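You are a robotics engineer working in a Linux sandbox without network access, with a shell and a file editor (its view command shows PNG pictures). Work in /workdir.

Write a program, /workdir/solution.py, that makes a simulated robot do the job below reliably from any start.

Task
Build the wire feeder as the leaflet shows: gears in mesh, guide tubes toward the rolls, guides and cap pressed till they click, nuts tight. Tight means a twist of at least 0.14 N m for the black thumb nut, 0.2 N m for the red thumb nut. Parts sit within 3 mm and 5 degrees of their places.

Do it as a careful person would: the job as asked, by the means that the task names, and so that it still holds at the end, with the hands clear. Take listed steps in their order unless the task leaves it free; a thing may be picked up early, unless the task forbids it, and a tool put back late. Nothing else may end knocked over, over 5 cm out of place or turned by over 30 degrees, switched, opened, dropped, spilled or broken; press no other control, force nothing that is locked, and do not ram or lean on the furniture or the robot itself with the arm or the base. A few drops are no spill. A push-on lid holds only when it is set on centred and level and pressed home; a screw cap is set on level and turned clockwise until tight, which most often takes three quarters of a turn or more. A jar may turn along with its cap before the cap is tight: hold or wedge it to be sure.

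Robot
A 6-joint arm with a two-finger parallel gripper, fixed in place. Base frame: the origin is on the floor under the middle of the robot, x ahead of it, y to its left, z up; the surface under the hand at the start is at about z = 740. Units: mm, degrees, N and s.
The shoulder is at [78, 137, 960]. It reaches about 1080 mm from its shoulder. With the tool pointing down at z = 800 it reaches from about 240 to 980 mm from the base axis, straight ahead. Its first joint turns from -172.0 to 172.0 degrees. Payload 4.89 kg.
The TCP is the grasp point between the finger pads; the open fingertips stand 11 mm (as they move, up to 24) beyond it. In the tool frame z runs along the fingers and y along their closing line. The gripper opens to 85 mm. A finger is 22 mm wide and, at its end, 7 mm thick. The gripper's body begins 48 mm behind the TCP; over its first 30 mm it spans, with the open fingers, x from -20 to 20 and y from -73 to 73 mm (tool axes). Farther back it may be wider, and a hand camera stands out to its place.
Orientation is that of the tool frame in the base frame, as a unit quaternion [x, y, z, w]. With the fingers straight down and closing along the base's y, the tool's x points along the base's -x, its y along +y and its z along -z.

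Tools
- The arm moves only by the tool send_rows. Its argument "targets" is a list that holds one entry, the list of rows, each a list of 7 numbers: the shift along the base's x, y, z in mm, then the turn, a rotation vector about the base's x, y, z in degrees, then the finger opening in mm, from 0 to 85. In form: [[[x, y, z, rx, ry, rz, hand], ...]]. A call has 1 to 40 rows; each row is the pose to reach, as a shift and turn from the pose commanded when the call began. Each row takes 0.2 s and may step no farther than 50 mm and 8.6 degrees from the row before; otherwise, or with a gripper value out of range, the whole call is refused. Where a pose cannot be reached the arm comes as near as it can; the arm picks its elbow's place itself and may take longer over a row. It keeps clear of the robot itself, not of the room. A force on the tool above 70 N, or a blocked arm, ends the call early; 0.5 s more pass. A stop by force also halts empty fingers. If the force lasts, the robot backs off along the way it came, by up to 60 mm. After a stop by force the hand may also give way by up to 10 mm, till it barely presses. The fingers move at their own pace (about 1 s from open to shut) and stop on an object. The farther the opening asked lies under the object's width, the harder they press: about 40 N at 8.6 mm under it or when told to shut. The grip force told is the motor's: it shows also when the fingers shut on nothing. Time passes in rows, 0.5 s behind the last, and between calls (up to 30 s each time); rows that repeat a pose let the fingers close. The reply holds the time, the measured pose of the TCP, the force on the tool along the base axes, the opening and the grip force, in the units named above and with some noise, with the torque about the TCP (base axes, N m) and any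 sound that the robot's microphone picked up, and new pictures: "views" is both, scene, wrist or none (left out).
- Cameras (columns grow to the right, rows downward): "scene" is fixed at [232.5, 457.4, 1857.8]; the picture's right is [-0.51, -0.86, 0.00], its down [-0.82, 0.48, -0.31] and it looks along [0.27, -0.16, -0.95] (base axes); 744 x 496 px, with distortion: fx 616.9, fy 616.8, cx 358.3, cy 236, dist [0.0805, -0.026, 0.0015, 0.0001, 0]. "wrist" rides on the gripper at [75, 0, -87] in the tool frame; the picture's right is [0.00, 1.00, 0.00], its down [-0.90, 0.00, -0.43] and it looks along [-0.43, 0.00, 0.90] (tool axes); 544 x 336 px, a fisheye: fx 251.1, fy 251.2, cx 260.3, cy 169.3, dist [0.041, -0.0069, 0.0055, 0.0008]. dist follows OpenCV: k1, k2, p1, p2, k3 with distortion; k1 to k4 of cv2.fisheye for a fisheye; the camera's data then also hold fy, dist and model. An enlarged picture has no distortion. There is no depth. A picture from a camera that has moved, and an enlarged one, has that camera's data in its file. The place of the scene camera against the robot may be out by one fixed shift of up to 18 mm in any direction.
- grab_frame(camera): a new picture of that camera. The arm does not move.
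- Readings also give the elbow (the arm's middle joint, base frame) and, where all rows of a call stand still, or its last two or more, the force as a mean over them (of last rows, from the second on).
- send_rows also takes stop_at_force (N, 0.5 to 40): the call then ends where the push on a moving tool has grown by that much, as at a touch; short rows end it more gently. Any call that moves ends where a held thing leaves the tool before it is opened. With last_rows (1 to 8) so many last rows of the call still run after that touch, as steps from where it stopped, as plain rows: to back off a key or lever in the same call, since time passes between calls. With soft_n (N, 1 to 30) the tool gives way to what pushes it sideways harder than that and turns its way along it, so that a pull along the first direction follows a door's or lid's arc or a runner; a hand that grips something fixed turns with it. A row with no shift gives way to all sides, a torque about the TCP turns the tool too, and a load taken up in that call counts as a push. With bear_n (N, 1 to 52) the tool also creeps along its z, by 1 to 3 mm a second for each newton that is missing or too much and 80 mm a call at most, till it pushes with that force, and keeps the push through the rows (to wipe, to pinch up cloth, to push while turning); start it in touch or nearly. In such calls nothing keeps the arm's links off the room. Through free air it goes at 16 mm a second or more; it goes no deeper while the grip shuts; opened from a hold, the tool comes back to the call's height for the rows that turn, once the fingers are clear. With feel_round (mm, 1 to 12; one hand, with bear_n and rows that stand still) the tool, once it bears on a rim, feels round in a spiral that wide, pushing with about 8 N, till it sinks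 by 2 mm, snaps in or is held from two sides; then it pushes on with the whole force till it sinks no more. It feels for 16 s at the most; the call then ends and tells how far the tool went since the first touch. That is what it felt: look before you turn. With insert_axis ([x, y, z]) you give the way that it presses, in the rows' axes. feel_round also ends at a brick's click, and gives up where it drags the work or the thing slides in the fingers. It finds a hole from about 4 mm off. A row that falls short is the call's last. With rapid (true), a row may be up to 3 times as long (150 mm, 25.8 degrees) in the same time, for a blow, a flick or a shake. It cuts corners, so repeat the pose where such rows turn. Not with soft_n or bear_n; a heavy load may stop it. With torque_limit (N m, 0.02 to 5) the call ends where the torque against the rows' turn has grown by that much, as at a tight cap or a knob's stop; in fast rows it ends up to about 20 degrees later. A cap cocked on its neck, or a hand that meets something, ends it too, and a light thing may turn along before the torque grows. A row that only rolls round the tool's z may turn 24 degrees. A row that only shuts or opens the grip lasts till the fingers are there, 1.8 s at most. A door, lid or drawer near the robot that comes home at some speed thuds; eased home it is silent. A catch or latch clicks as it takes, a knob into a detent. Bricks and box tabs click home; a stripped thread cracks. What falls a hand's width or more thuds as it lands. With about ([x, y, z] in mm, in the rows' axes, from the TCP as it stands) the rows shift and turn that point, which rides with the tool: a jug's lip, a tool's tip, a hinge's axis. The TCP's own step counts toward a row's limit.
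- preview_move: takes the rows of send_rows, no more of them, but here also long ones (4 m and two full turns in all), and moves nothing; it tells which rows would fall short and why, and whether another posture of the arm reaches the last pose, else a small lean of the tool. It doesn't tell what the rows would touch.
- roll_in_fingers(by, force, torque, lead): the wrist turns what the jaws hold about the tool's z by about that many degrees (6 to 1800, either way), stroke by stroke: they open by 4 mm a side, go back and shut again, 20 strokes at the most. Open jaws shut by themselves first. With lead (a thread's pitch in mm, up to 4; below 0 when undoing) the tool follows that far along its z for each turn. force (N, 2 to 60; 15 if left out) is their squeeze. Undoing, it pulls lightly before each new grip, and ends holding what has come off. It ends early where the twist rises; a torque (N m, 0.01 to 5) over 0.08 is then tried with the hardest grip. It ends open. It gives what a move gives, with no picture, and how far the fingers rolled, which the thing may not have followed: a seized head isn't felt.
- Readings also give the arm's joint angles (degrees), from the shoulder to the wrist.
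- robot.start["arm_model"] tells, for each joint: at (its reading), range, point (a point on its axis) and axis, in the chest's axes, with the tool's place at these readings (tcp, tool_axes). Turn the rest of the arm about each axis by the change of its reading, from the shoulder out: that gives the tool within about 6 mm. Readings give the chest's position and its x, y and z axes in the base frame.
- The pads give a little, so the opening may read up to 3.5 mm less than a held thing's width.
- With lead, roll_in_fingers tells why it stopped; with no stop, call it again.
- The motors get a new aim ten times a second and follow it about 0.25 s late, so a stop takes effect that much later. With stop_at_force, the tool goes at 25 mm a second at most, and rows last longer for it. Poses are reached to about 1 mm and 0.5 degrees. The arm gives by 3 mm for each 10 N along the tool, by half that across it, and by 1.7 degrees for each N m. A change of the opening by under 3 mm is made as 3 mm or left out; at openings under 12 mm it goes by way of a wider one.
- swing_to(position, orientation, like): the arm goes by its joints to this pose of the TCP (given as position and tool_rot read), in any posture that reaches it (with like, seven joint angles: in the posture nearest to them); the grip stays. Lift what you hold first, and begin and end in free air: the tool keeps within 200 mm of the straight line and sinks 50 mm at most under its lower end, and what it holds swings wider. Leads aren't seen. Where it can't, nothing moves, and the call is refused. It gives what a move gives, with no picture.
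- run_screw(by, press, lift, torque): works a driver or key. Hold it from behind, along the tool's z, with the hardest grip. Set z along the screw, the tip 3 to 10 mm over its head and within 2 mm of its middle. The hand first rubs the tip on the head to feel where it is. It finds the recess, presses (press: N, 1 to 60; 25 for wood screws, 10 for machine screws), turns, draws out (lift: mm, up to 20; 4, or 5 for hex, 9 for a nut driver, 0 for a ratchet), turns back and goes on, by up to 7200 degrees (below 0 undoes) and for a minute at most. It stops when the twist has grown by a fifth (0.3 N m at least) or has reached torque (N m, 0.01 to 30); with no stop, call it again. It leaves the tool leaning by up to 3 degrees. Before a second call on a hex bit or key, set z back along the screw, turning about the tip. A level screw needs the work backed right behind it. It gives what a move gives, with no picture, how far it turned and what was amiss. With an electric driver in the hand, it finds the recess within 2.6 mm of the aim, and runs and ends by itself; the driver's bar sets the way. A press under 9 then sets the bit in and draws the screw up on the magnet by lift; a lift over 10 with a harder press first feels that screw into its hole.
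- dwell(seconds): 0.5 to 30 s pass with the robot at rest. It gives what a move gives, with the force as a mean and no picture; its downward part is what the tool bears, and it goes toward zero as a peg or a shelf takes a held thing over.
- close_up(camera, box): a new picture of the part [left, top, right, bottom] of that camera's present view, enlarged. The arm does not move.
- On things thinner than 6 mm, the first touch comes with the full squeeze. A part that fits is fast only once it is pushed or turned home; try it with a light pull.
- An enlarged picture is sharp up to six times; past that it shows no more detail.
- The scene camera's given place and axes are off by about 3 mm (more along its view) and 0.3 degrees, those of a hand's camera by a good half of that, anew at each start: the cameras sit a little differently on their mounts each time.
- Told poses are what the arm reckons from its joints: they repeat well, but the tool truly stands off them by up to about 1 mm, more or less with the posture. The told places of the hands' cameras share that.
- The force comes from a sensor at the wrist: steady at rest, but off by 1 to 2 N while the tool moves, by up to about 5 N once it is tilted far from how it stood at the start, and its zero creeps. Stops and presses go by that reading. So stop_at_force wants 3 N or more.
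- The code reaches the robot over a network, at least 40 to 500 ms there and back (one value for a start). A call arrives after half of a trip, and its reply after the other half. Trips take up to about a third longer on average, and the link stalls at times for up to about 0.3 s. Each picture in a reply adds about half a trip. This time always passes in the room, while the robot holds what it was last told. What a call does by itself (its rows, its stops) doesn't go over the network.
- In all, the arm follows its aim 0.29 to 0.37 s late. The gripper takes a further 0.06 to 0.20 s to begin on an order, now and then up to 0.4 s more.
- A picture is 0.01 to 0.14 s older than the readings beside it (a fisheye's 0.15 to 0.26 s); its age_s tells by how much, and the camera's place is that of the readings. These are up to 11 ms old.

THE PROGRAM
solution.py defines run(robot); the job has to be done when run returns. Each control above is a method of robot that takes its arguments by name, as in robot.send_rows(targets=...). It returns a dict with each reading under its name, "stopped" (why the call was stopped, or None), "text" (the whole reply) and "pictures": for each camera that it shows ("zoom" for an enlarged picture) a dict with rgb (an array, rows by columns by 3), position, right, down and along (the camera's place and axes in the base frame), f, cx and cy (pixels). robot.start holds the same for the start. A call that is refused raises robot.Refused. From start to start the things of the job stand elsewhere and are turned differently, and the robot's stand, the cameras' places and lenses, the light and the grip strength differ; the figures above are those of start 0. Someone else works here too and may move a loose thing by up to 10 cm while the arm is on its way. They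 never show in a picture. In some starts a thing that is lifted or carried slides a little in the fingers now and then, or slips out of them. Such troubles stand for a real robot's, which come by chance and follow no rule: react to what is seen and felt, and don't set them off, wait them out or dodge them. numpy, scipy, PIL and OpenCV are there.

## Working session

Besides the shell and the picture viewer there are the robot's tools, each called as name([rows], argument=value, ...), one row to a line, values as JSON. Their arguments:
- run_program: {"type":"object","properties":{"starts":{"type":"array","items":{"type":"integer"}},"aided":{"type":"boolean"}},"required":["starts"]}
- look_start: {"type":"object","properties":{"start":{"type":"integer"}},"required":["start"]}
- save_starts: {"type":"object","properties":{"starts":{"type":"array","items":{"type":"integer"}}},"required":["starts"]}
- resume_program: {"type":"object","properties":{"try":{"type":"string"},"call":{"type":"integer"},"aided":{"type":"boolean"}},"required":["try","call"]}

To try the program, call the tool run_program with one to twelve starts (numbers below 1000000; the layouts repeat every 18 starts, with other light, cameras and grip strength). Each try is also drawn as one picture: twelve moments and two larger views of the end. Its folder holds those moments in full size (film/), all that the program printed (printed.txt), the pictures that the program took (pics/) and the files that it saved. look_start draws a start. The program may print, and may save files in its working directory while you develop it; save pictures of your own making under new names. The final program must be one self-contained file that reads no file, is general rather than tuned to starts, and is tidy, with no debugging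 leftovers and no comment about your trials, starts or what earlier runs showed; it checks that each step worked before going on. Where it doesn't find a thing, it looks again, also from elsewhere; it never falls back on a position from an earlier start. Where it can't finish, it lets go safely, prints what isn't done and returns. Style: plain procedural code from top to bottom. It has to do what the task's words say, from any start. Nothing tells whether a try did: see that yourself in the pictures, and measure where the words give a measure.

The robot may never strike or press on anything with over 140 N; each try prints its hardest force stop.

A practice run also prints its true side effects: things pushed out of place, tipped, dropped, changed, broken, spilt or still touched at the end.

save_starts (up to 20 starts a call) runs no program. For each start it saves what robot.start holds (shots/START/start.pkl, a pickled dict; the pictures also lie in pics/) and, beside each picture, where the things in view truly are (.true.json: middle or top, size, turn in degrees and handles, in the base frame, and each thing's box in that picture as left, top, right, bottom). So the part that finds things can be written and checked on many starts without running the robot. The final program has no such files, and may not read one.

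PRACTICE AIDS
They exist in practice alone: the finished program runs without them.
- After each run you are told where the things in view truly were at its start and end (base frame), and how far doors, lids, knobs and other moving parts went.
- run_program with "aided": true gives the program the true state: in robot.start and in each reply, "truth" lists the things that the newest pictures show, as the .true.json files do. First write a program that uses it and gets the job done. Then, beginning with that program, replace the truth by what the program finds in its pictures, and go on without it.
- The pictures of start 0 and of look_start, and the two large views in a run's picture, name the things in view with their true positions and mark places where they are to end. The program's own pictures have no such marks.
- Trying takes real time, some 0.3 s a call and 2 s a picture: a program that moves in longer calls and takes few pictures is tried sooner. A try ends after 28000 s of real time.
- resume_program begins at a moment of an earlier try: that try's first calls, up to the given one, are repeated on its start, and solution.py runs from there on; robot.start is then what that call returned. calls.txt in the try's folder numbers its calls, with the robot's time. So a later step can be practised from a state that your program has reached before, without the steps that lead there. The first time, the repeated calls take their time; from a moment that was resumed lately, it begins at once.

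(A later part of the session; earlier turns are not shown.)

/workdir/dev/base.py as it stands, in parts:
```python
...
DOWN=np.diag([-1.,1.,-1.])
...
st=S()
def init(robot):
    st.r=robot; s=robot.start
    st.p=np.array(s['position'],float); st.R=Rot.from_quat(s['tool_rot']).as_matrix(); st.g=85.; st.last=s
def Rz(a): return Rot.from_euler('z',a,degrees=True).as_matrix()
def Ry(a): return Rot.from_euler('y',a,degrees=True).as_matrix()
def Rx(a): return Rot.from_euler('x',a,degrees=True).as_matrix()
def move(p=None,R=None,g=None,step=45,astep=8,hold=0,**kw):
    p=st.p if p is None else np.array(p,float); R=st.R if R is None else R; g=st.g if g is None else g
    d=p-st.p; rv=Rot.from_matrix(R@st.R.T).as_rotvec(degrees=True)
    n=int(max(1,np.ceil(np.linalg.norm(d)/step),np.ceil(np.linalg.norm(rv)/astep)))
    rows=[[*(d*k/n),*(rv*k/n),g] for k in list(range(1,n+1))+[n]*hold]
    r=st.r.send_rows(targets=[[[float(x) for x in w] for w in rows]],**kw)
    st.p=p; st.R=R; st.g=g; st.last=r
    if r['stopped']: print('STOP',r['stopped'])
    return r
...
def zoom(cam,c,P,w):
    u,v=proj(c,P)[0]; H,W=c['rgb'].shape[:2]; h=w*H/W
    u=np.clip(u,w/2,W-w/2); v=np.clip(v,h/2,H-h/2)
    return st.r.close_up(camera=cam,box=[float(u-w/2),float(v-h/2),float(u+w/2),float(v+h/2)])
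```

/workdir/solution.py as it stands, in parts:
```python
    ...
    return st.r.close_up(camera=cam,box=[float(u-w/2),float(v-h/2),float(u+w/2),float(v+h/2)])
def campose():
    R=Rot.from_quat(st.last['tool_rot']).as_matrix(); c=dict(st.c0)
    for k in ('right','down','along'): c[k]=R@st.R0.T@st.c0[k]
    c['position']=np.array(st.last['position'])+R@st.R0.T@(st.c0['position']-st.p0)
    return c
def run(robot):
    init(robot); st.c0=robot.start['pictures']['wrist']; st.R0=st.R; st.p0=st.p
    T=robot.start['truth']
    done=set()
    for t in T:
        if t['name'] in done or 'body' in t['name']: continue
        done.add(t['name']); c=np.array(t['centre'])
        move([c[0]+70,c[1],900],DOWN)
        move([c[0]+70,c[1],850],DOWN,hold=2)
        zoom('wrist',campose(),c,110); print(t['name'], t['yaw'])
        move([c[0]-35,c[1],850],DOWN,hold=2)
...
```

View /workdir/pics/m.png

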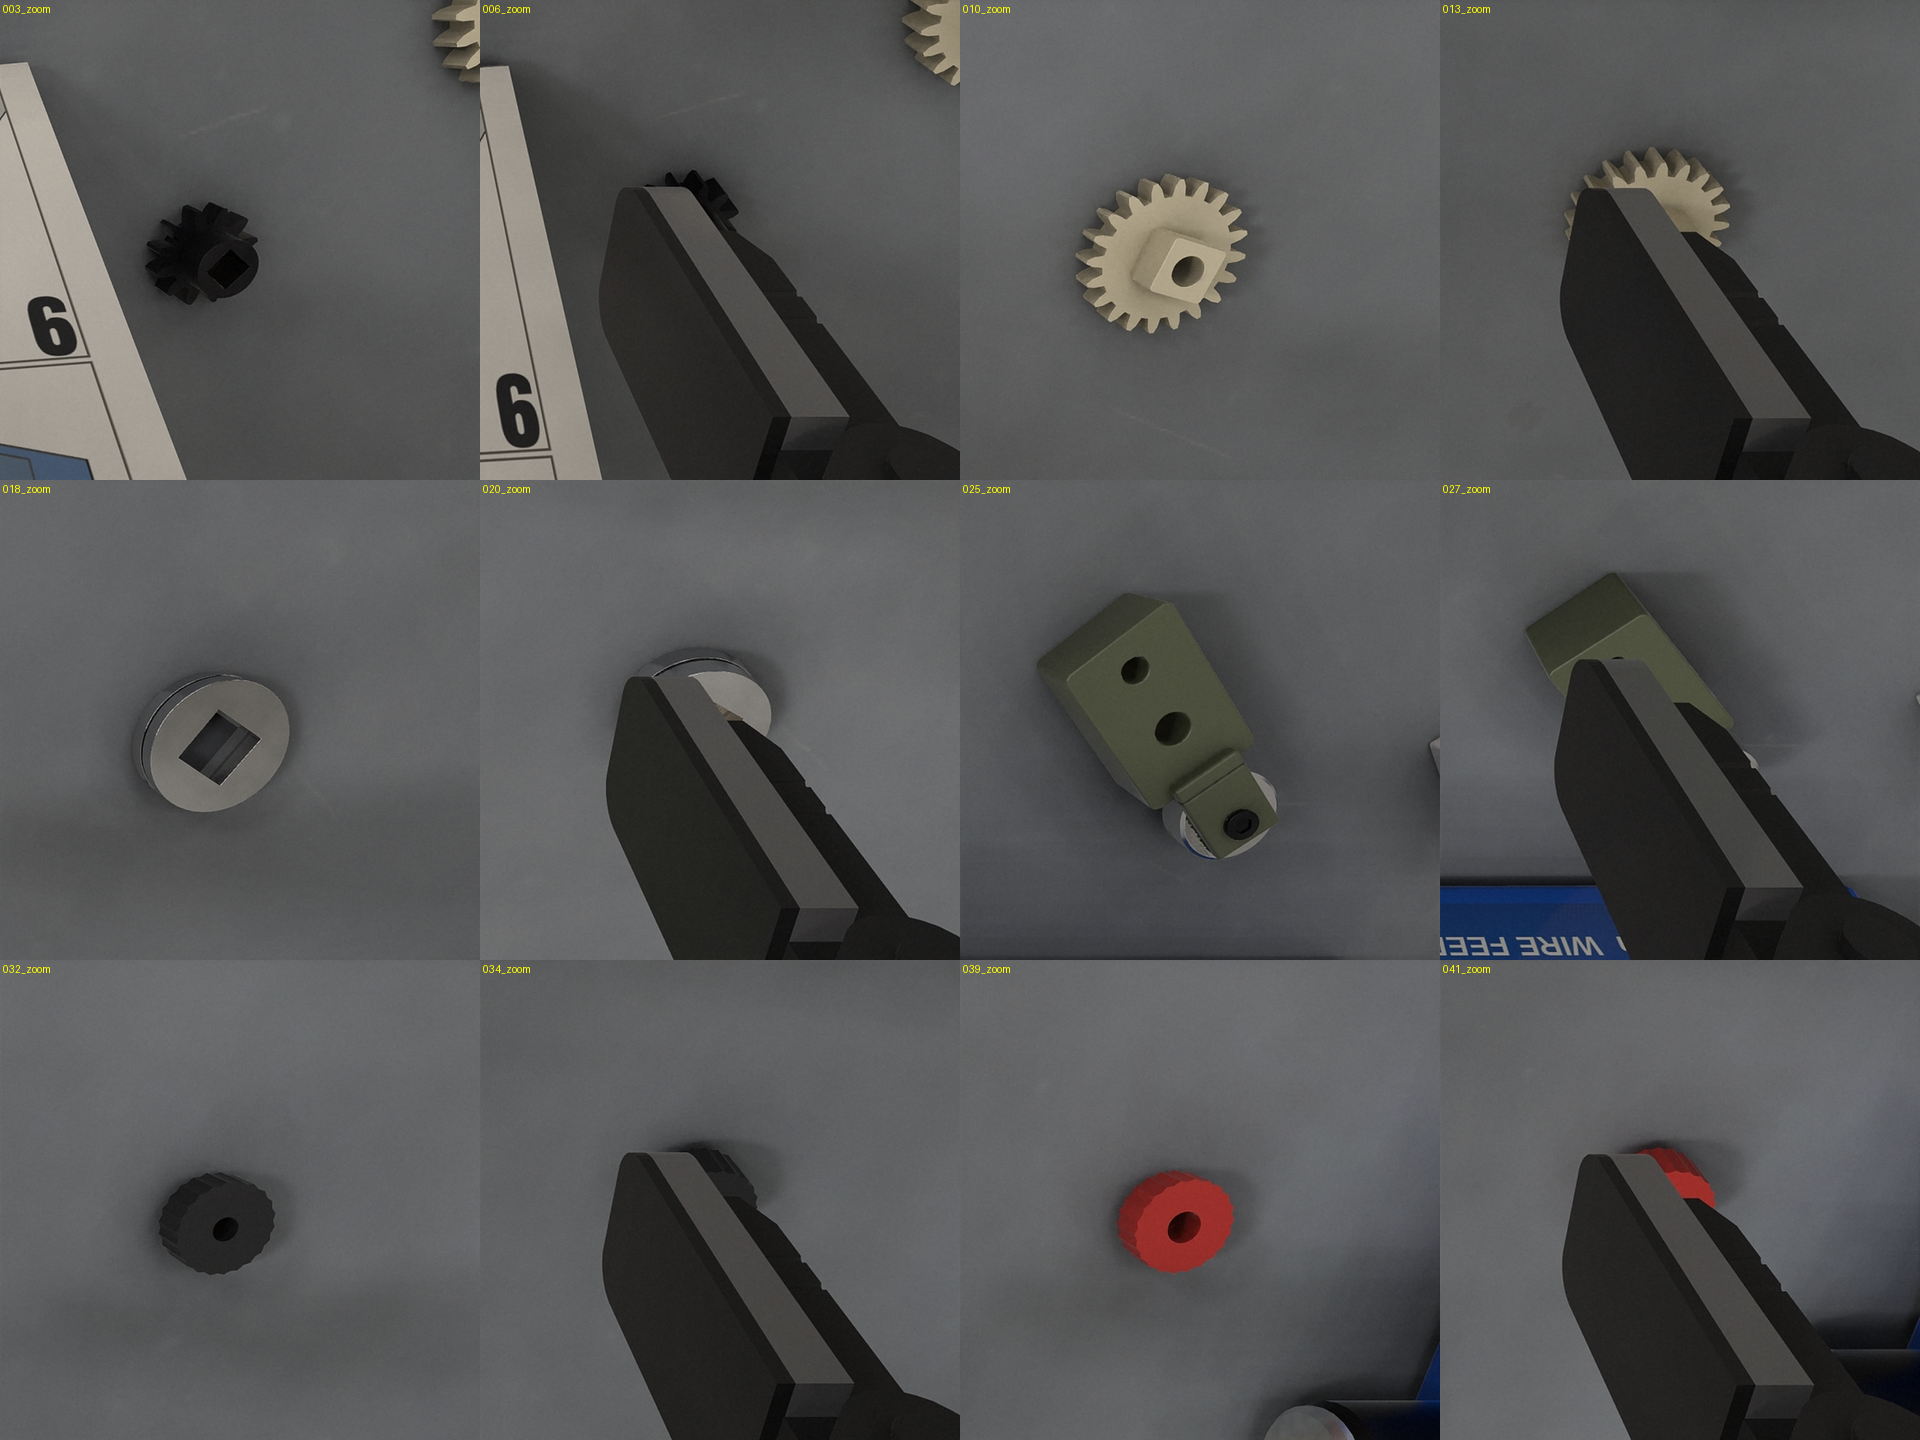

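View /workdir/pics/m2.png

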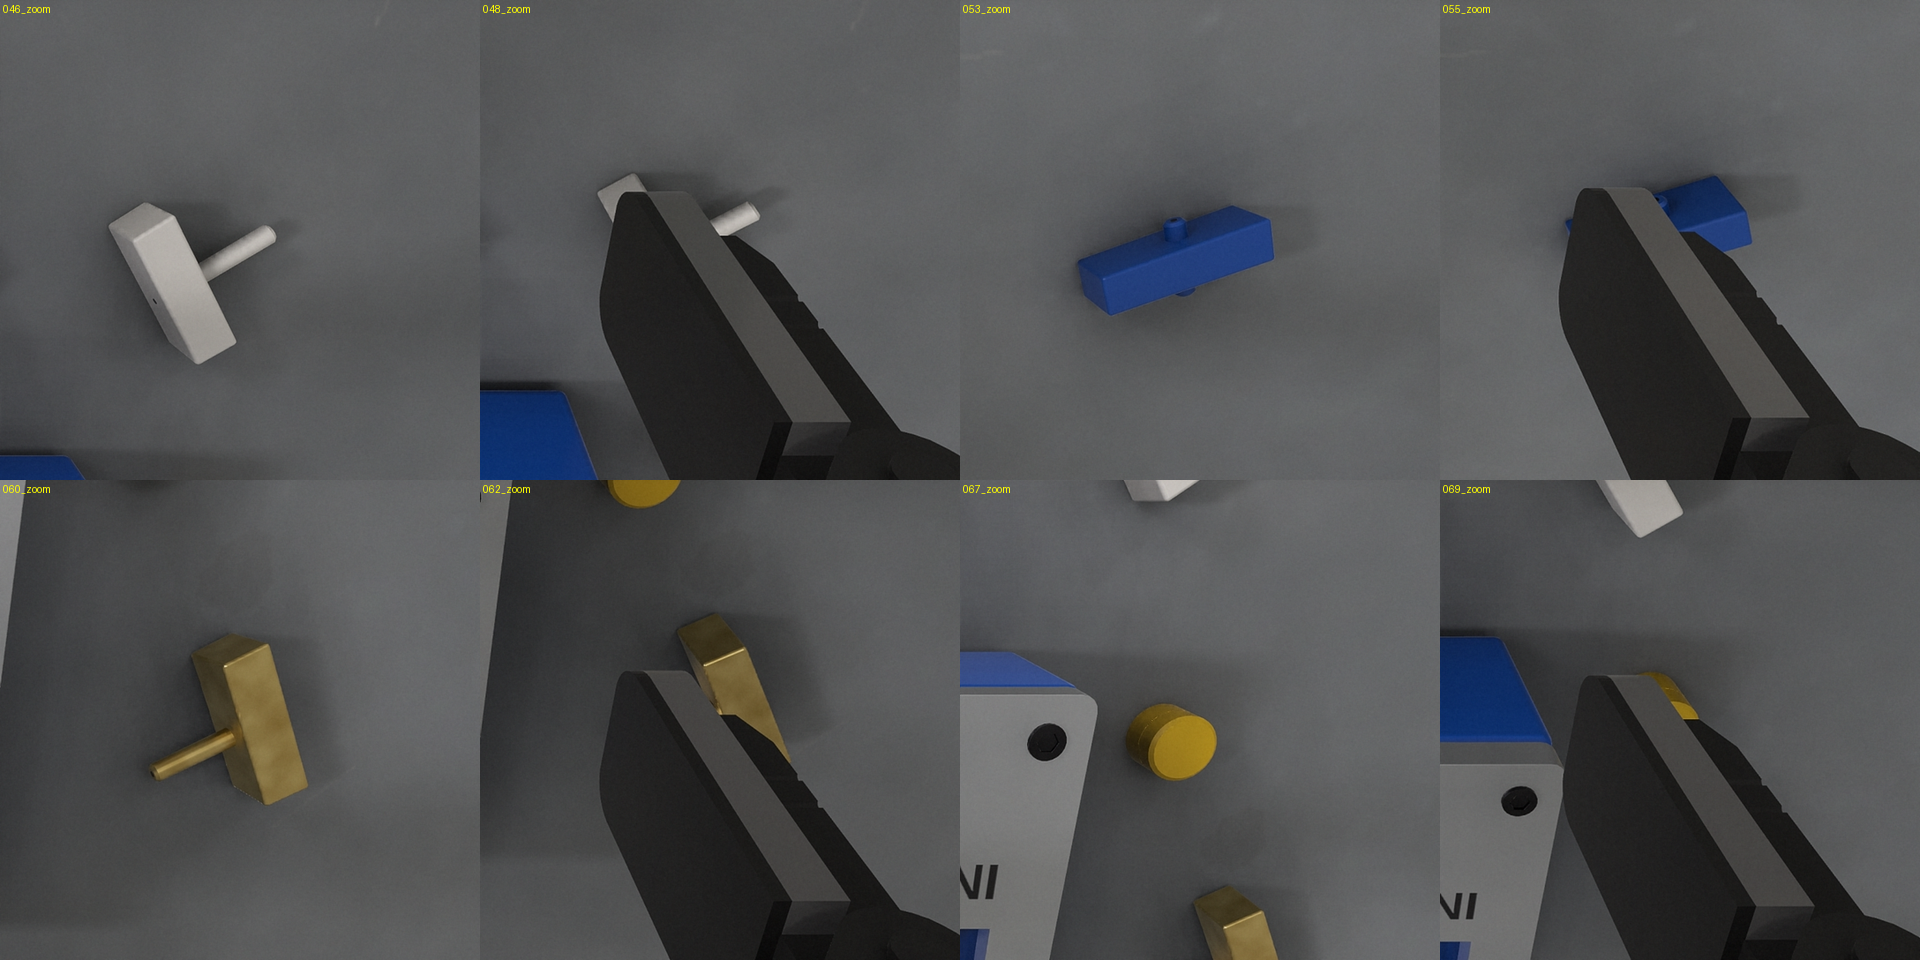

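View /workdir/pics/m3.png

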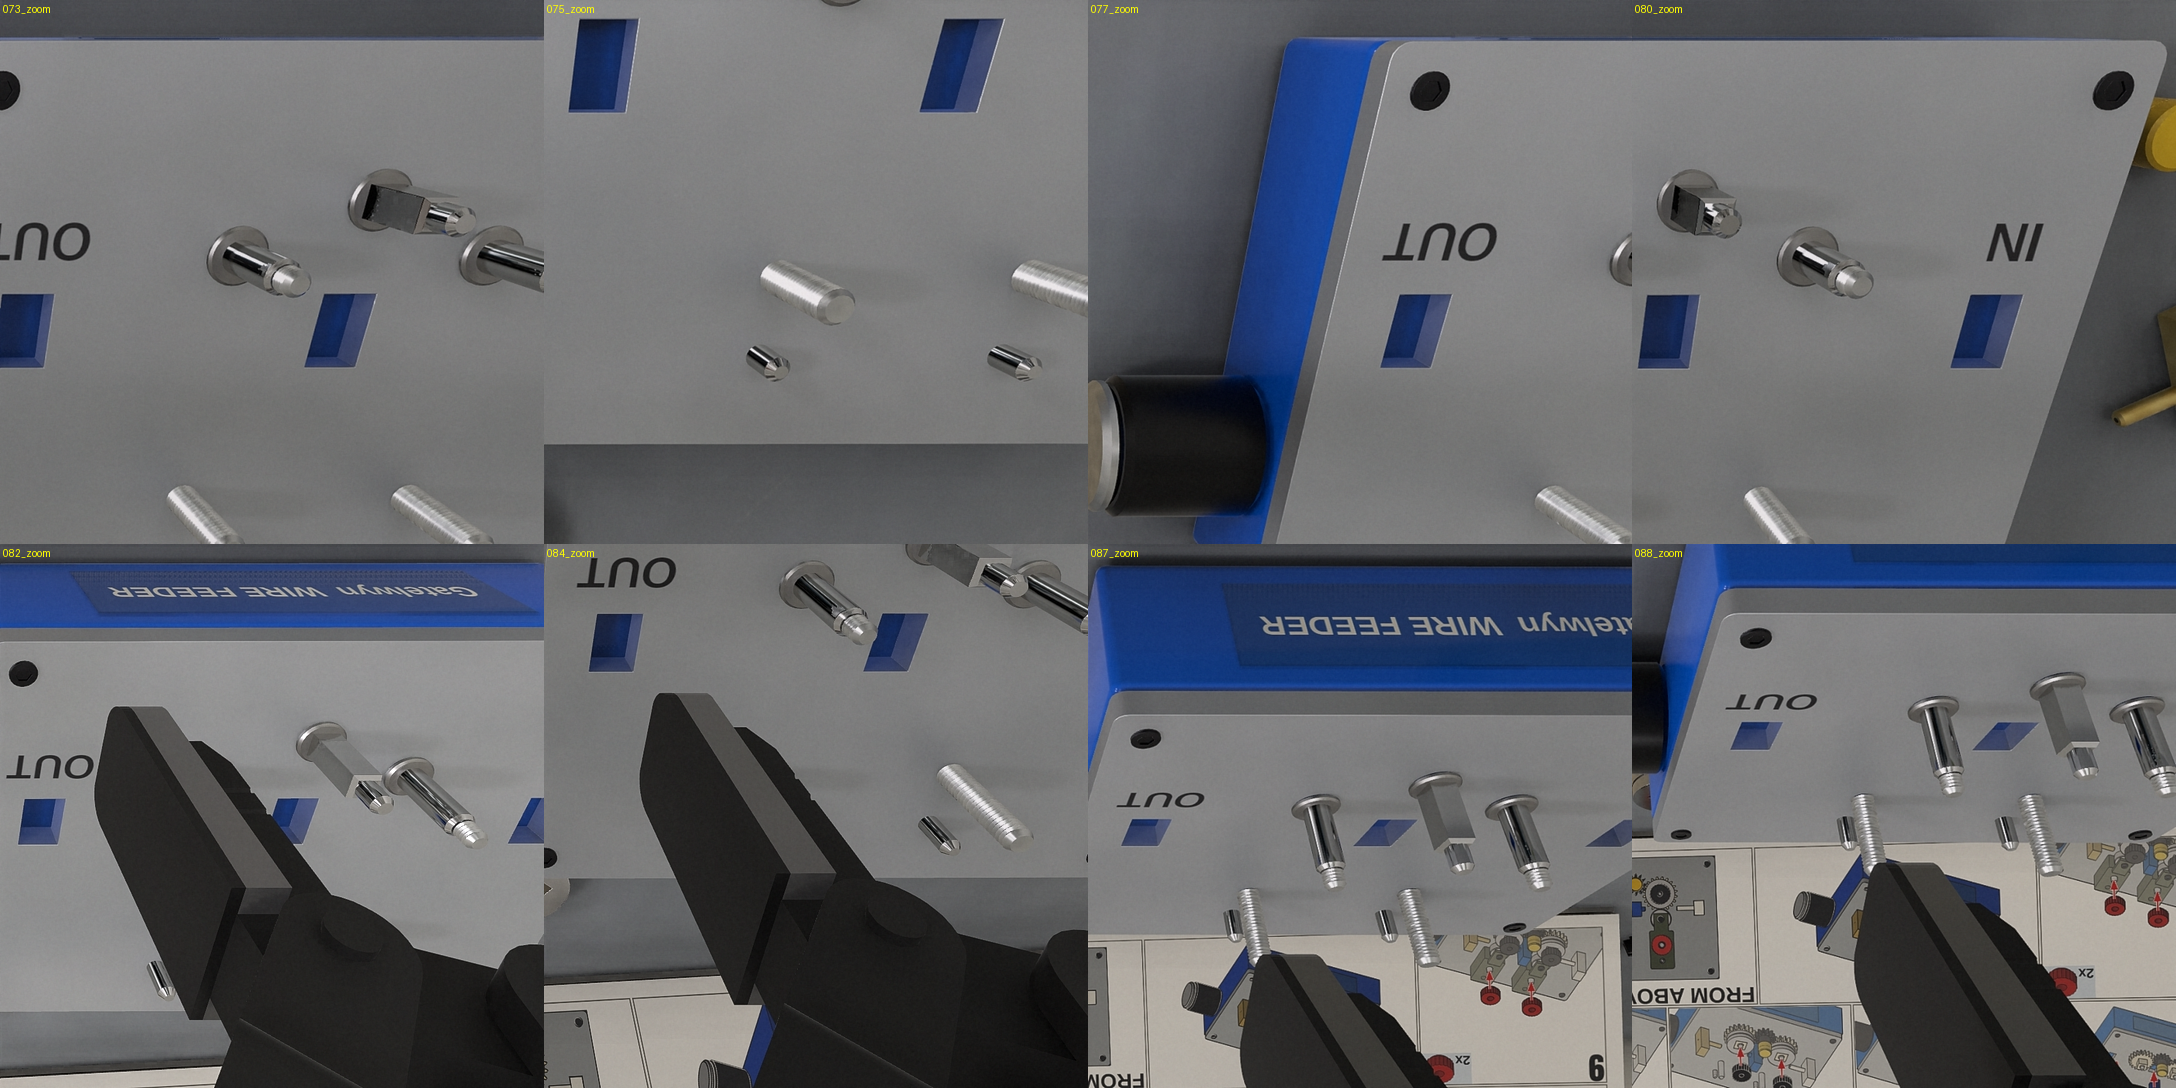

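```bash
cd /workdir; python3 - <<'E'
import re
s=open('dev/base.py').read()
s=s.replace("st.p=p; st.R=R; st.g=g; st.last=r","st.p=np.array(r['position']); st.R=Rot.from_quat(r['tool_rot']).as_matrix(); st.g=g; st.last=r\n    print('err',np.round(st.p-p,2),np.round(Rot.from_matrix(st.R@R.T).as_rotvec(degrees=True),2),r['joint angles'],r['finger_gap'],r['contact_force'],r['t'])")
s+='''
def campose():
    R=Rot.from_quat(st.last['tool_rot']).as_matrix(); c=dict(st.c0)
    for k in ('right','down','along'): c[k]=R@st.R0.T@st.c0[k]
    c['position']=np.array(st.last['position'])+R@st.R0.T@(st.c0['position']-st.p0)
    return c
import json
LOG=[]
def wz(P,w,tag):
    r=zoom('wrist',campose(),P,w); z=r['pictures']['zoom']
    LOG.append(dict(tag=tag,p=st.p,R=st.R,q=st.last['joint angles'],**z))
    return z
def dump():
    import pickle; pickle.dump(LOG,open('log.pkl','wb'))
'''
s=s.replace("st.g=85.; st.last=s","st.g=85.; st.last=s; st.c0=s['pictures']['wrist']; st.R0=st.R; st.p0=st.p")
open('dev/base.py','w').write(s)
E
cat dev/base.py > solution.py; cat >> solution.py <<'E'
def run(robot):
    init(robot)
    print(robot.preview_move(targets=[[[175,540,-280,0,0,0,85]]])['text'])
    b=np.array([575,292,790.])
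    sc=robot.start['pictures']['scene']
    for yaw in (0,-85,-0.1,85,170):
        R=Rz(yaw)@DOWN
        move(b+[0,0,150]+Rz(yaw)@[25,0,0],R,hold=1,astep=20 if False else 8)
        if yaw==-0.1: continue
        wz(b,200,f'plate{yaw}')
    move(b+[0,0,150],Rz(85)@DOWN)
    for dy in (-55,55):
      for dx in (-40,40):
        move(b+[dx+60,dy,70],DOWN,hold=1)
        wz(b+[dx,dy,0],150,f'near{dx}_{dy}')
    for dy in (-30,30):
        move(b+[-70,dy,75],Ry(-30)@DOWN,hold=1)
        wz(b+[-10,dy,15],110,f'side{dy}')
    move(b+[0,0,150],DOWN)
    move(b+[0,-40,60],Rz(-90)@DOWN,hold=1)
    move(b+[0,-70,75],Rz(90)@DOWN,hold=1) if False else None
    move(b+[0,70,75],Rx(-30)@Rz(-90)@DOWN,hold=1)
    wz(b+[-20,0,15],110,f'end0'); wz(b+[45,0,15],110,f'end1')
    move(b+[0,0,200],DOWN)
    # the hand from the side
    P=np.array([520,292,1200.])
    v=P-sc['position']; v/=np.linalg.norm(v)
    z=np.array([1.,0,0]); z-=v*(z@v); z/=np.linalg.norm(z)
    R=np.c_[v,np.cross(z,v),z]
    move(P+[100,0,0],Ry(-45)@DOWN)
    move(P+[100,0,0],R,hold=2)
    for g in (85,45,20,0):
        r=move(g=g,hold=5)
        r=zoom('scene',sc,st.p-R[:,2]*45,330); LOG.append(dict(tag=f'hand{g}',p=st.p,R=st.R,**r['pictures']['zoom']))
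    move(R=R@Rz(90),g=20,hold=5)
    r=zoom('scene',sc,st.p-R[:,2]*65,400); LOG.append(dict(tag=f'handside',p=st.p,R=st.R,**r['pictures']['zoom']))
    print(st.last['text'])
    dump()
E
```

```text
(no output)
```

run_program(starts=[0])

```text
start 0: the program ran to its end; ended at 58 s after 41 calls; force stops 0; side effects: none; picture: runs/005_start0/film.png
truly, at the start (base frame, mm): black pinion middle [804.0, 604.0, 750.0], turned 52.0 degrees; cream gear middle [620.0, 616.0, 750.0], turned -106.0 degrees; steel feed roll middle [608.0, -204.0, 746.0], turned -121.0 degrees; green pressure arm middle [421.0, 332.0, 753.0], turned 131.0 degrees; cream gear middle [738.0, 672.0, 750.0], turned 175.0 degrees; steel feed roll middle [709.0, 233.0, 746.0], turned 50.0 degrees; green pressure arm middle [461.0, -26.0, 753.0], turned -45.0 degrees; black thumb nut middle [615.0, 40.0, 748.0], turned 142.0 degrees; red thumb nut middle [536.0, 123.0, 748.0], turned 148.0 degrees; black thumb nut middle [541.0, -76.0, 748.0], turned 150.0 degrees; red thumb nut middle [420.0, 86.0, 748.0], turned 170.0 degrees; white inlet guide middle [433.0, 441.0, 749.0], turned 125.0 degrees; blue centre guide middle [459.0, 692.0, 749.0], turned -159.0 degrees; brass outlet guide middle [596.0, 489.0, 749.0], turned 119.0 degrees; yellow shaft cap middle [521.0, 460.0, 747.0], turned -13.0 degrees; wire feeder body middle [575.0, 292.0, 783.0], turned -90.0 degrees
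truly, at the end (base frame, mm): black pinion middle [804.0, 604.0, 750.0], turned 52.0 degrees; cream gear middle [620.0, 616.0, 750.0], turned -106.0 degrees; steel feed roll middle [608.0, -204.0, 746.0], turned -121.0 degrees; green pressure arm middle [421.0, 332.0, 753.0], turned 131.0 degrees; cream gear middle [738.0, 672.0, 750.0], turned 175.0 degrees; steel feed roll middle [709.0, 233.0, 746.0], turned 50.0 degrees; black thumb nut middle [615.0, 40.0, 748.0], turned 142.0 degrees; black thumb nut middle [541.0, -76.0, 748.0], turned 150.0 degrees; red thumb nut middle [420.0, 86.0, 748.0], turned 170.0 degrees; white inlet guide middle [433.0, 441.0, 749.0], turned 125.0 degrees; blue centre guide middle [459.0, 692.0, 749.0], turned -159.0 degrees; brass outlet guide middle [596.0, 489.0, 749.0], turned 119.0 degrees; yellow shaft cap middle [521.0, 460.0, 747.0], turned -13.0 degrees; wire feeder body middle [575.0, 292.0, 783.0], turned -90.0 degrees; leaflet middle [866.0, 346.0, 873.0], turned -85.0 degrees
 -0.1 ] [-0.25 -0.21  0.24] [17.7, 15.4, 0.0, 103.3, 118.8, 90.3, -152.6] 85.2 [0.2, 0.5, -0.2] 15.1
err [ 0.3  0.8 -0.1] [-0.16  0.01 -0.19] [16.6, 17.8, 0.0, 99.9, 117.8, 90.1, -68.2] 85.2 [0.0, 0.3, 0.0] 18.1
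err [ 0.5 -1.  -0.2] [ 0.23 -0.11  0.  ] [10.5, 23.1, 0.0, 106.5, 129.7, 89.8, 10.5] 85.2 [-0.5, 0.3, 0.2] 21.3
err [-0.5  0.3 -0.1] [-0.23 -0.34  0.11] [9.5, 31.3, 0.0, 93.1, 124.6, 90.2, 9.4] 85.2 [-0.3, 0.4, -0.3] 22.7
err [0.2 0.6 0.5] [0.   0.11 0.11] [20.9, 29.0, 0.0, 96.8, 125.7, 90.0, 20.8] 85.2 [0.0, 0.0, 0.0] 24.5
err [ 0.  -0.3 -0.3] [0.   0.23 0.  ] [18.5, 36.9, 0.0, 83.4, 120.2, 89.9, 18.4] 85.2 [0.0, 0.4, -0.6] 25.9
err [-0.5 -0.8  0.8] [ 0.31 -0.27 -0.27] [20.1, 15.7, 0.0, 135.3, 179.8, 99.9, 18.0] 85.2 [-0.1, 0.9, 0.9] 27.9
err [ 0.4  0.7 -0.4] [-0.28 -0.02  0.16] [27.9, 19.3, 0.0, 128.6, 175.0, 103.6, 24.4] 85.2 [-0.5, 0.0, 0.9] 29.3
err [-0.1  0.3  0. ] [ 0.11 -0.23 -0.34] [16.5, 17.7, 0.0, 100.1, 118.0, 89.9, 16.7] 85.2 [-0.1, 0.1, -0.5] 30.9
err [ 0.2 -0.3 -0.1] [0.41 0.24 0.32] [12.3, 22.7, 0.0, 108.8, 131.4, 89.6, 102.0] 85.2 [-0.1, 0.2, 0.2] 34.3
err [-0.5  0.1  0.5] [ 0.   -0.16  0.04] [32.3, 37.1, 0.0, 82.7, 102.8, 115.1, 126.1] 85.2 [0.0, 0.9, 1.1] 36.0
err [ 0.1 -0.2  0.2] [ 0.11 -0.34  0.  ] [16.4, 14.9, 0.0, 96.0, 111.1, 90.0, 16.4] 85.2 [0.2, 0.3, 0.0] 39.3
err [-0.2 -0.5 -0.2] [-0.23  0.44 -0.34] [21.0, 1.6, 0.0, 100.3, 144.4, 104.9, 15.4] 85.2 [-0.9, 1.1, 1.4] 41.2
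err [ 0.7  0.6 -0.4] [-0.19 -0.1   0.26] [20.4, 30.0, 0.0, 112.9, 255.8, 103.1, -20.9] 85.2 [-3.5, 3.9, 3.8] 44.1
err [0. 0. 0.] [0. 0. 0.] [20.4, 30.0, 0.0, 112.8, 255.8, 103.1, -20.9] 85.2 [-3.6, 4.0, 3.9] 46.1
err [0. 0. 0.] [0. 0. 0.] [20.4, 30.0, 0.0, 112.8, 255.8, 103.1, -20.9] 45.1 [-3.5, 4.1, 3.6] 48.7
err [0. 0. 0.] [0. 0. 0.] [20.4, 30.0, 0.0, 112.8, 255.8, 103.1, -20.9] 20.4 [-3.4, 4.1, 3.8] 51.3
err [0. 0. 0.] [0. 0. 0.] [20.4, 30.0, 0.0, 112.8, 255.8, 103.1, -20.9] 0.0 [-3.6, 4.1, 3.9] 53.7
err [ 0.   0.2 -0.2] [ 0.12  0.   -0.09] [20.6, 30.1, 0.0, 112.7, 255.7, 103.6, 69.0] 19.9 [-3.4, 4.3, 3.6] 57.9
t: 57.9
position: [620.7, 292.8, 1199.4]
tool_rot: [0.316, 0.459, 0.537, 0.633]
contact_force: [-3.4, 4.3, 3.6]
mean force: [-3.37, 4.14, 3.56]
moment: [0.18, 0.7, -0.67]
finger_gap: 19.9
grip_force: 0.1
joint angles: [20.6, 30.1, 0.0, 112.7, 255.7, 103.6, 69.0]
elbow: [256.9, 81.1, 1328.0]
joints allow a turn about the tool's z of: [100.0, -240.0]
chest position: [-0.2, 0.0, 960.0]
chest axes: [[1.0, 0.0, 0.0], [0.0, 1.0, 0.0], [0.0, 0.0, 1.0]]
```

```bash
cd /workdir; ls runs/005_start0; cat runs/005_start0/printed.txt
```

```text
calls.txt
film
film.png
log.pkl
pics
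printed.txt
solution.py
would fall short: row 1 (row 1: joint 3 at its end (1 is at the shoulder); short by 43.0 mm and 0.0 degrees; no clear posture reaches the last pose from here; it does with the tool turned by [21.0, -21.0, 0.0] degrees about the base axes)
err [-0.2  0.1  0.2] [0. 0. 0.] [15.8, 20.5, 0.0, 96.2, 116.6, 90.0, 15.8] 85.2 [0.2, -0.3, -0.1] 2.4
err [ 0.02 -0.2  -0.1 ] [ 0.09 -0.24 -0.06] [13.9, 16.5, 0.0, 101.9, 118.5, 89.9, 99.0] 85.2 [0.2, 0.0, -0.1] 5.6
err [ 0.1   0.04 -0.1 ] [-0.23 -0.11  0.1 ] [15.9, 20.5, 0.0, 96.3, 116.8, 90.2, 15.9] 85.2 [-0.1, -0.1, 0.1] 8.8
err [-0.18  0.2   0.2 ] [ 0.07 -0.25 -0.19] [18.8, 19.5, 0.0, 97.7, 117.5, 90.0, -66.0] 85.2 [0.4, -0.4, -0.1] 11.9
err [-0.08 -0.34 -0.1 ] [-0.25 -0.21  0.24] [17.7, 15.4, 0.0, 103.3, 118.8, 90.3, -152.6] 85.2 [0.2, 0.5, -0.2] 15.1
err [ 0.3  0.8 -0.1] [-0.16  0.01 -0.19] [16.6, 17.8, 0.0, 99.9, 117.8, 90.1, -68.2] 85.2 [0.0, 0.3, 0.0] 18.1
err [ 0.5 -1.  -0.2] [ 0.23 -0.11  0.  ] [10.5, 23.1, 0.0, 106.5, 129.7, 89.8, 10.5] 85.2 [-0.5, 0.3, 0.2] 21.3
err [-0.5  0.3 -0.1] [-0.23 -0.34  0.11] [9.5, 31.3, 0.0, 93.1, 124.6, 90.2, 9.4] 85.2 [-0.3, 0.4, -0.3] 22.7
err [0.2 0.6 0.5] [0.   0.11 0.11] [20.9, 29.0, 0.0, 96.8, 125.7, 90.0, 20.8] 85.2 [0.0, 0.0, 0.0] 24.5
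err [ 0.  -0.3 -0.3] [0.   0.23 0.  ] [18.5, 36.9, 0.0, 83.4, 120.2, 89.9, 18.4] 85.2 [0.0, 0.4, -0.6] 25.9
err [-0.5 -0.8  0.8] [ 0.31 -0.27 -0.27] [20.1, 15.7, 0.0, 135.3, 179.8, 99.9, 18.0] 85.2 [-0.1, 0.9, 0.9] 27.9
err [ 0.4  0.7 -0.4] [-0.28 -0.02  0.16] [27.9, 19.3, 0.0, 128.6, 175.0, 103.6, 24.4] 85.2 [-0.5, 0.0, 0.9] 29.3
err [-0.1  0.3  0. ] [ 0.11 -0.23 -0.34] [16.5, 17.7, 0.0, 100.1, 118.0, 89.9, 16.7] 85.2 [-0.1, 0.1, -0.5] 30.9
err [ 0.2 -0.3 -0.1] [0.41 0.24 0.32] [12.3, 22.7, 0.0, 108.8, 131.4, 89.6, 102.0] 85.2 [-0.1, 0.2, 0.2] 34.3
err [-0.5  0.1  0.5] [ 0.   -0.16  0.04] [32.3, 37.1, 0.0, 82.7, 102.8, 115.1, 126.1] 85.2 [0.0, 0.9, 1.1] 36.0
err [ 0.1 -0.2  0.2] [ 0.11 -0.34  0.  ] [16.4, 14.9, 0.0, 96.0, 111.1, 90.0, 16.4] 85.2 [0.2, 0.3, 0.0] 39.3
err [-0.2 -0.5 -0.2] [-0.23  0.44 -0.34] [21.0, 1.6, 0.0, 100.3, 144.4, 104.9, 15.4] 85.2 [-0.9, 1.1, 1.4] 41.2
err [ 0.7  0.6 -0.4] [-0.19 -0.1   0.26] [20.4, 30.0, 0.0, 112.9, 255.8, 103.1, -20.9] 85.2 [-3.5, 3.9, 3.8] 44.1
err [0. 0. 0.] [0. 0. 0.] [20.4, 30.0, 0.0, 112.8, 255.8, 103.1, -20.9] 85.2 [-3.6, 4.0, 3.9] 46.1
err [0. 0. 0.] [0. 0. 0.] [20.4, 30.0, 0.0, 112.8, 255.8, 103.1, -20.9] 45.1 [-3.5, 4.1, 3.6] 48.7
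err [0. 0. 0.] [0. 0. 0.] [20.4, 30.0, 0.0, 112.8, 255.8, 103.1, -20.9] 20.4 [-3.4, 4.1, 3.8] 51.3
err [0. 0. 0.] [0. 0. 0.] [20.4, 30.0, 0.0, 112.8, 255.8, 103.1, -20.9] 0.0 [-3.6, 4.1, 3.9] 53.7
err [ 0.   0.2 -0.2] [ 0.12  0.   -0.09] [20.6, 30.1, 0.0, 112.7, 255.7, 103.6, 69.0] 19.9 [-3.4, 4.3, 3.6] 57.9
t: 57.9
position: [620.7, 292.8, 1199.4]
tool_rot: [0.316, 0.459, 0.537, 0.633]
contact_force: [-3.4, 4.3, 3.6]
mean force: [-3.37, 4.14, 3.56]
moment: [0.18, 0.7, -0.67]
finger_gap: 19.9
grip_force: 0.1
joint angles: [20.6, 30.1, 0.0, 112.7, 255.7, 103.6, 69.0]
elbow: [256.9, 81.1, 1328.0]
joints allow a turn about the tool's z of: [100.0, -240.0]
chest position: [-0.2, 0.0, 960.0]
chest axes: [[1.0, 0.0, 0.0], [0.0, 1.0, 0.0], [0.0, 0.0, 1.0]]
```

```bash
cd /workdir; cat > dev/geo.py <<'E'
import numpy as np, cv2, pickle
def proj(c,P):
    A=np.array([c['right'],c['down'],c['along']]); q=(np.asarray(P,float)-c['position'])@A.T
    return np.stack([c['f']*q[...,0]/q[...,2]+c['cx'],c['f']*q[...,1]/q[...,2]+c['cy']],-1)
def rect(c,O,U,V,ur,vr,s,grid=10,gain=1.0):
    u=np.arange(ur[0],ur[1],1/s); v=np.arange(vr[0],vr[1],1/s)
    P=np.array(O,float)+u[None,:,None]*np.array(U,float)+v[:,None,None]*np.array(V,float)
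    m=proj(c,P).astype(np.float32)
    im=cv2.remap(np.ascontiguousarray(c['rgb']),m[...,0],m[...,1],cv2.INTER_CUBIC)
    if gain!=1: im=(255*(im/255.)**(1/gain)).astype(np.uint8)
    if grid:
        o=im.copy()
        for a in range(int(np.ceil(ur[0]/grid))*grid,int(ur[1]),grid):
            x=int(round((a-ur[0])*s)); cv2.line(o,(x,0),(x,im.shape[0]),(0,255,0),1); cv2.putText(im,str(a),(x+1,10),0,.33,(255,255,0)); cv2.putText(o,str(a),(x+1,10),0,.33,(255,255,0))
        for a in range(int(np.ceil(vr[0]/grid))*grid,int(vr[1]),grid):
            y=int(round((a-vr[0])*s)); cv2.line(o,(0,y),(im.shape[1],y),(0,255,0),1); cv2.putText(im,str(a),(1,y-1),0,.33,(255,255,0)); cv2.putText(o,str(a),(1,y-1),0,.33,(255,255,0))
        im=cv2.addWeighted(im,.78,o,.22,0)
    return im
def save(f,im): cv2.imwrite(f,im[...,::-1])
def tile(ims,cols):
    H=max(i.shape[0] for i in ims);W=max(i.shape[1] for i in ims)
    M=np.zeros((H*((len(ims)+cols-1)//cols),W*cols,3),np.uint8)
    for k,i in enumerate(ims): M[k//cols*H:k//cols*H+i.shape[0],k%cols*W:k%cols*W+i.shape[1]]=i
    return M
E
python3 - <<'E'
import sys; sys.path.insert(0,'dev')
from geo import *
L={l['tag']:l for l in pickle.load(open('runs/005_start0/log.pkl','rb'))}
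ims=[]
for g in (85,45,20,0):
    c=L[f'hand{g}']; ims.append(rect(c,c['p'],c['R'][:,1],c['R'][:,2],(-80,80),(-130,40),3.2,gain=1.8))
c=L['handside']; ims.append(rect(c,c['p'],c['R'][:,0],c['R'][:,2],(-60,110),(-170,40),2.6,gain=1.8))
save('pics/m.png',tile(ims,3))
E
```

```text
(no output)
```

View /workdir/pics/m.png

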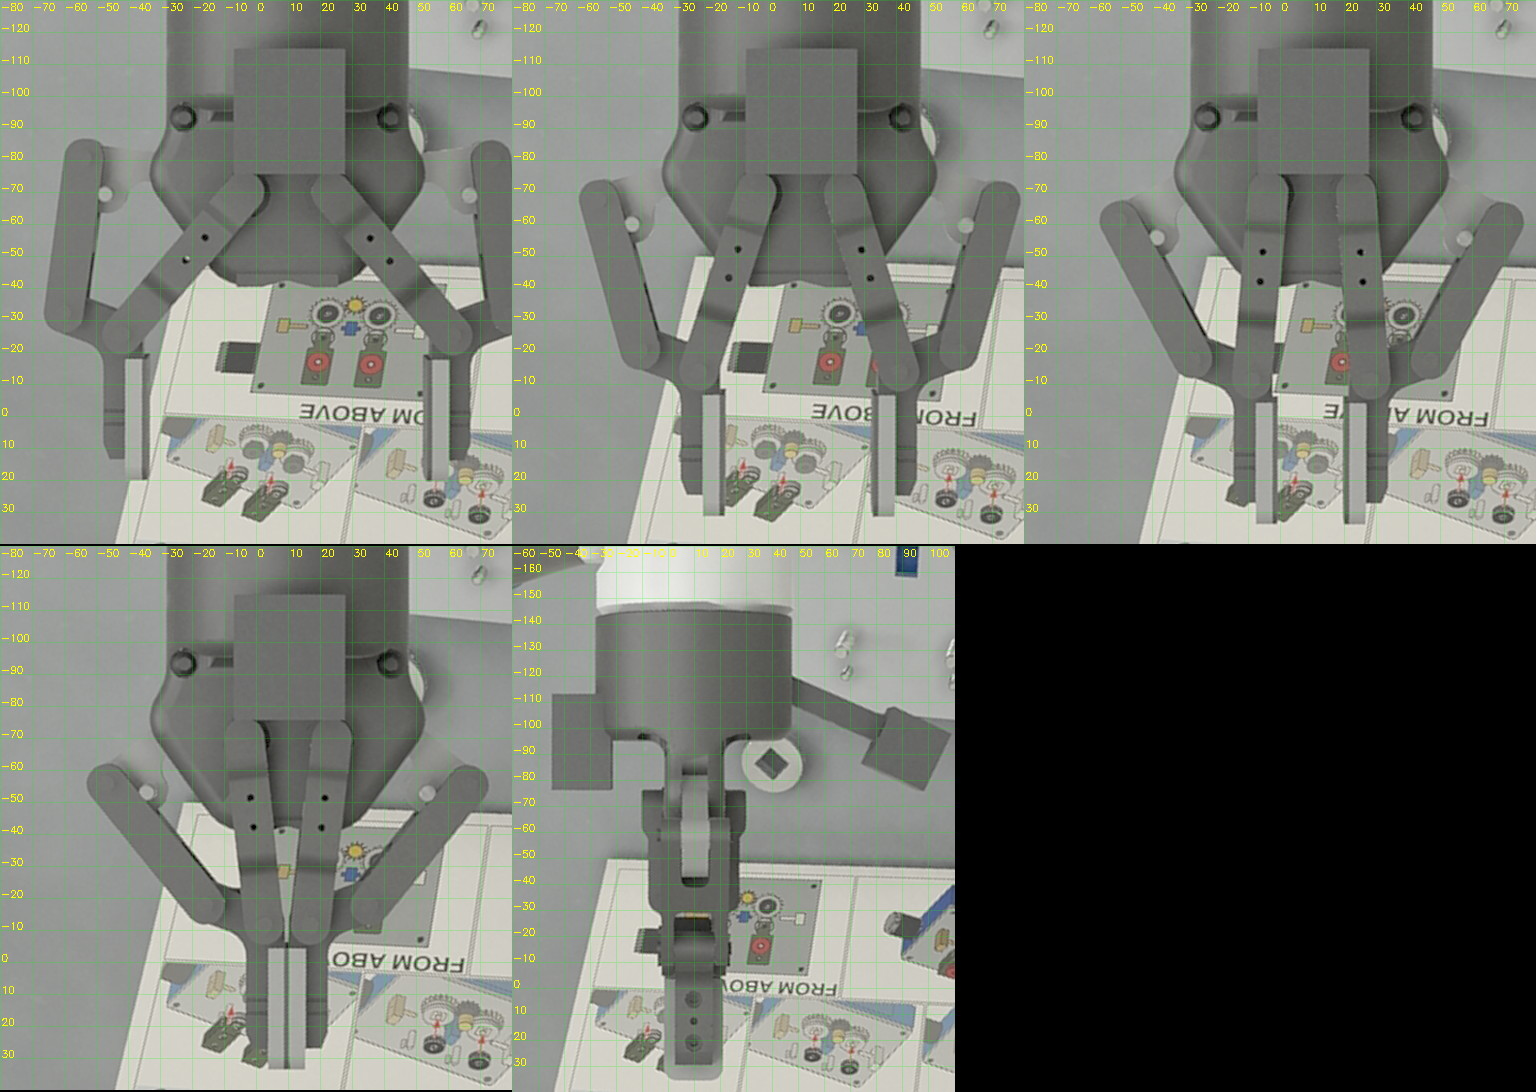

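```bash
cd /workdir; python3 - <<'E'
import sys; sys.path.insert(0,'dev')
from geo import *
L={l['tag']:l for l in pickle.load(open('runs/005_start0/log.pkl','rb'))}
ims=[]
for t in ('plate0','plate-85','plate85','plate170'):
    c=L[t]; ims.append(rect(c,[575,292,792],[0,-1,0],[-1,0,0],(-135,135),(-90,90),3.4))
save('pics/m.png',tile(ims,2))
E
```

```text
(no output)
```

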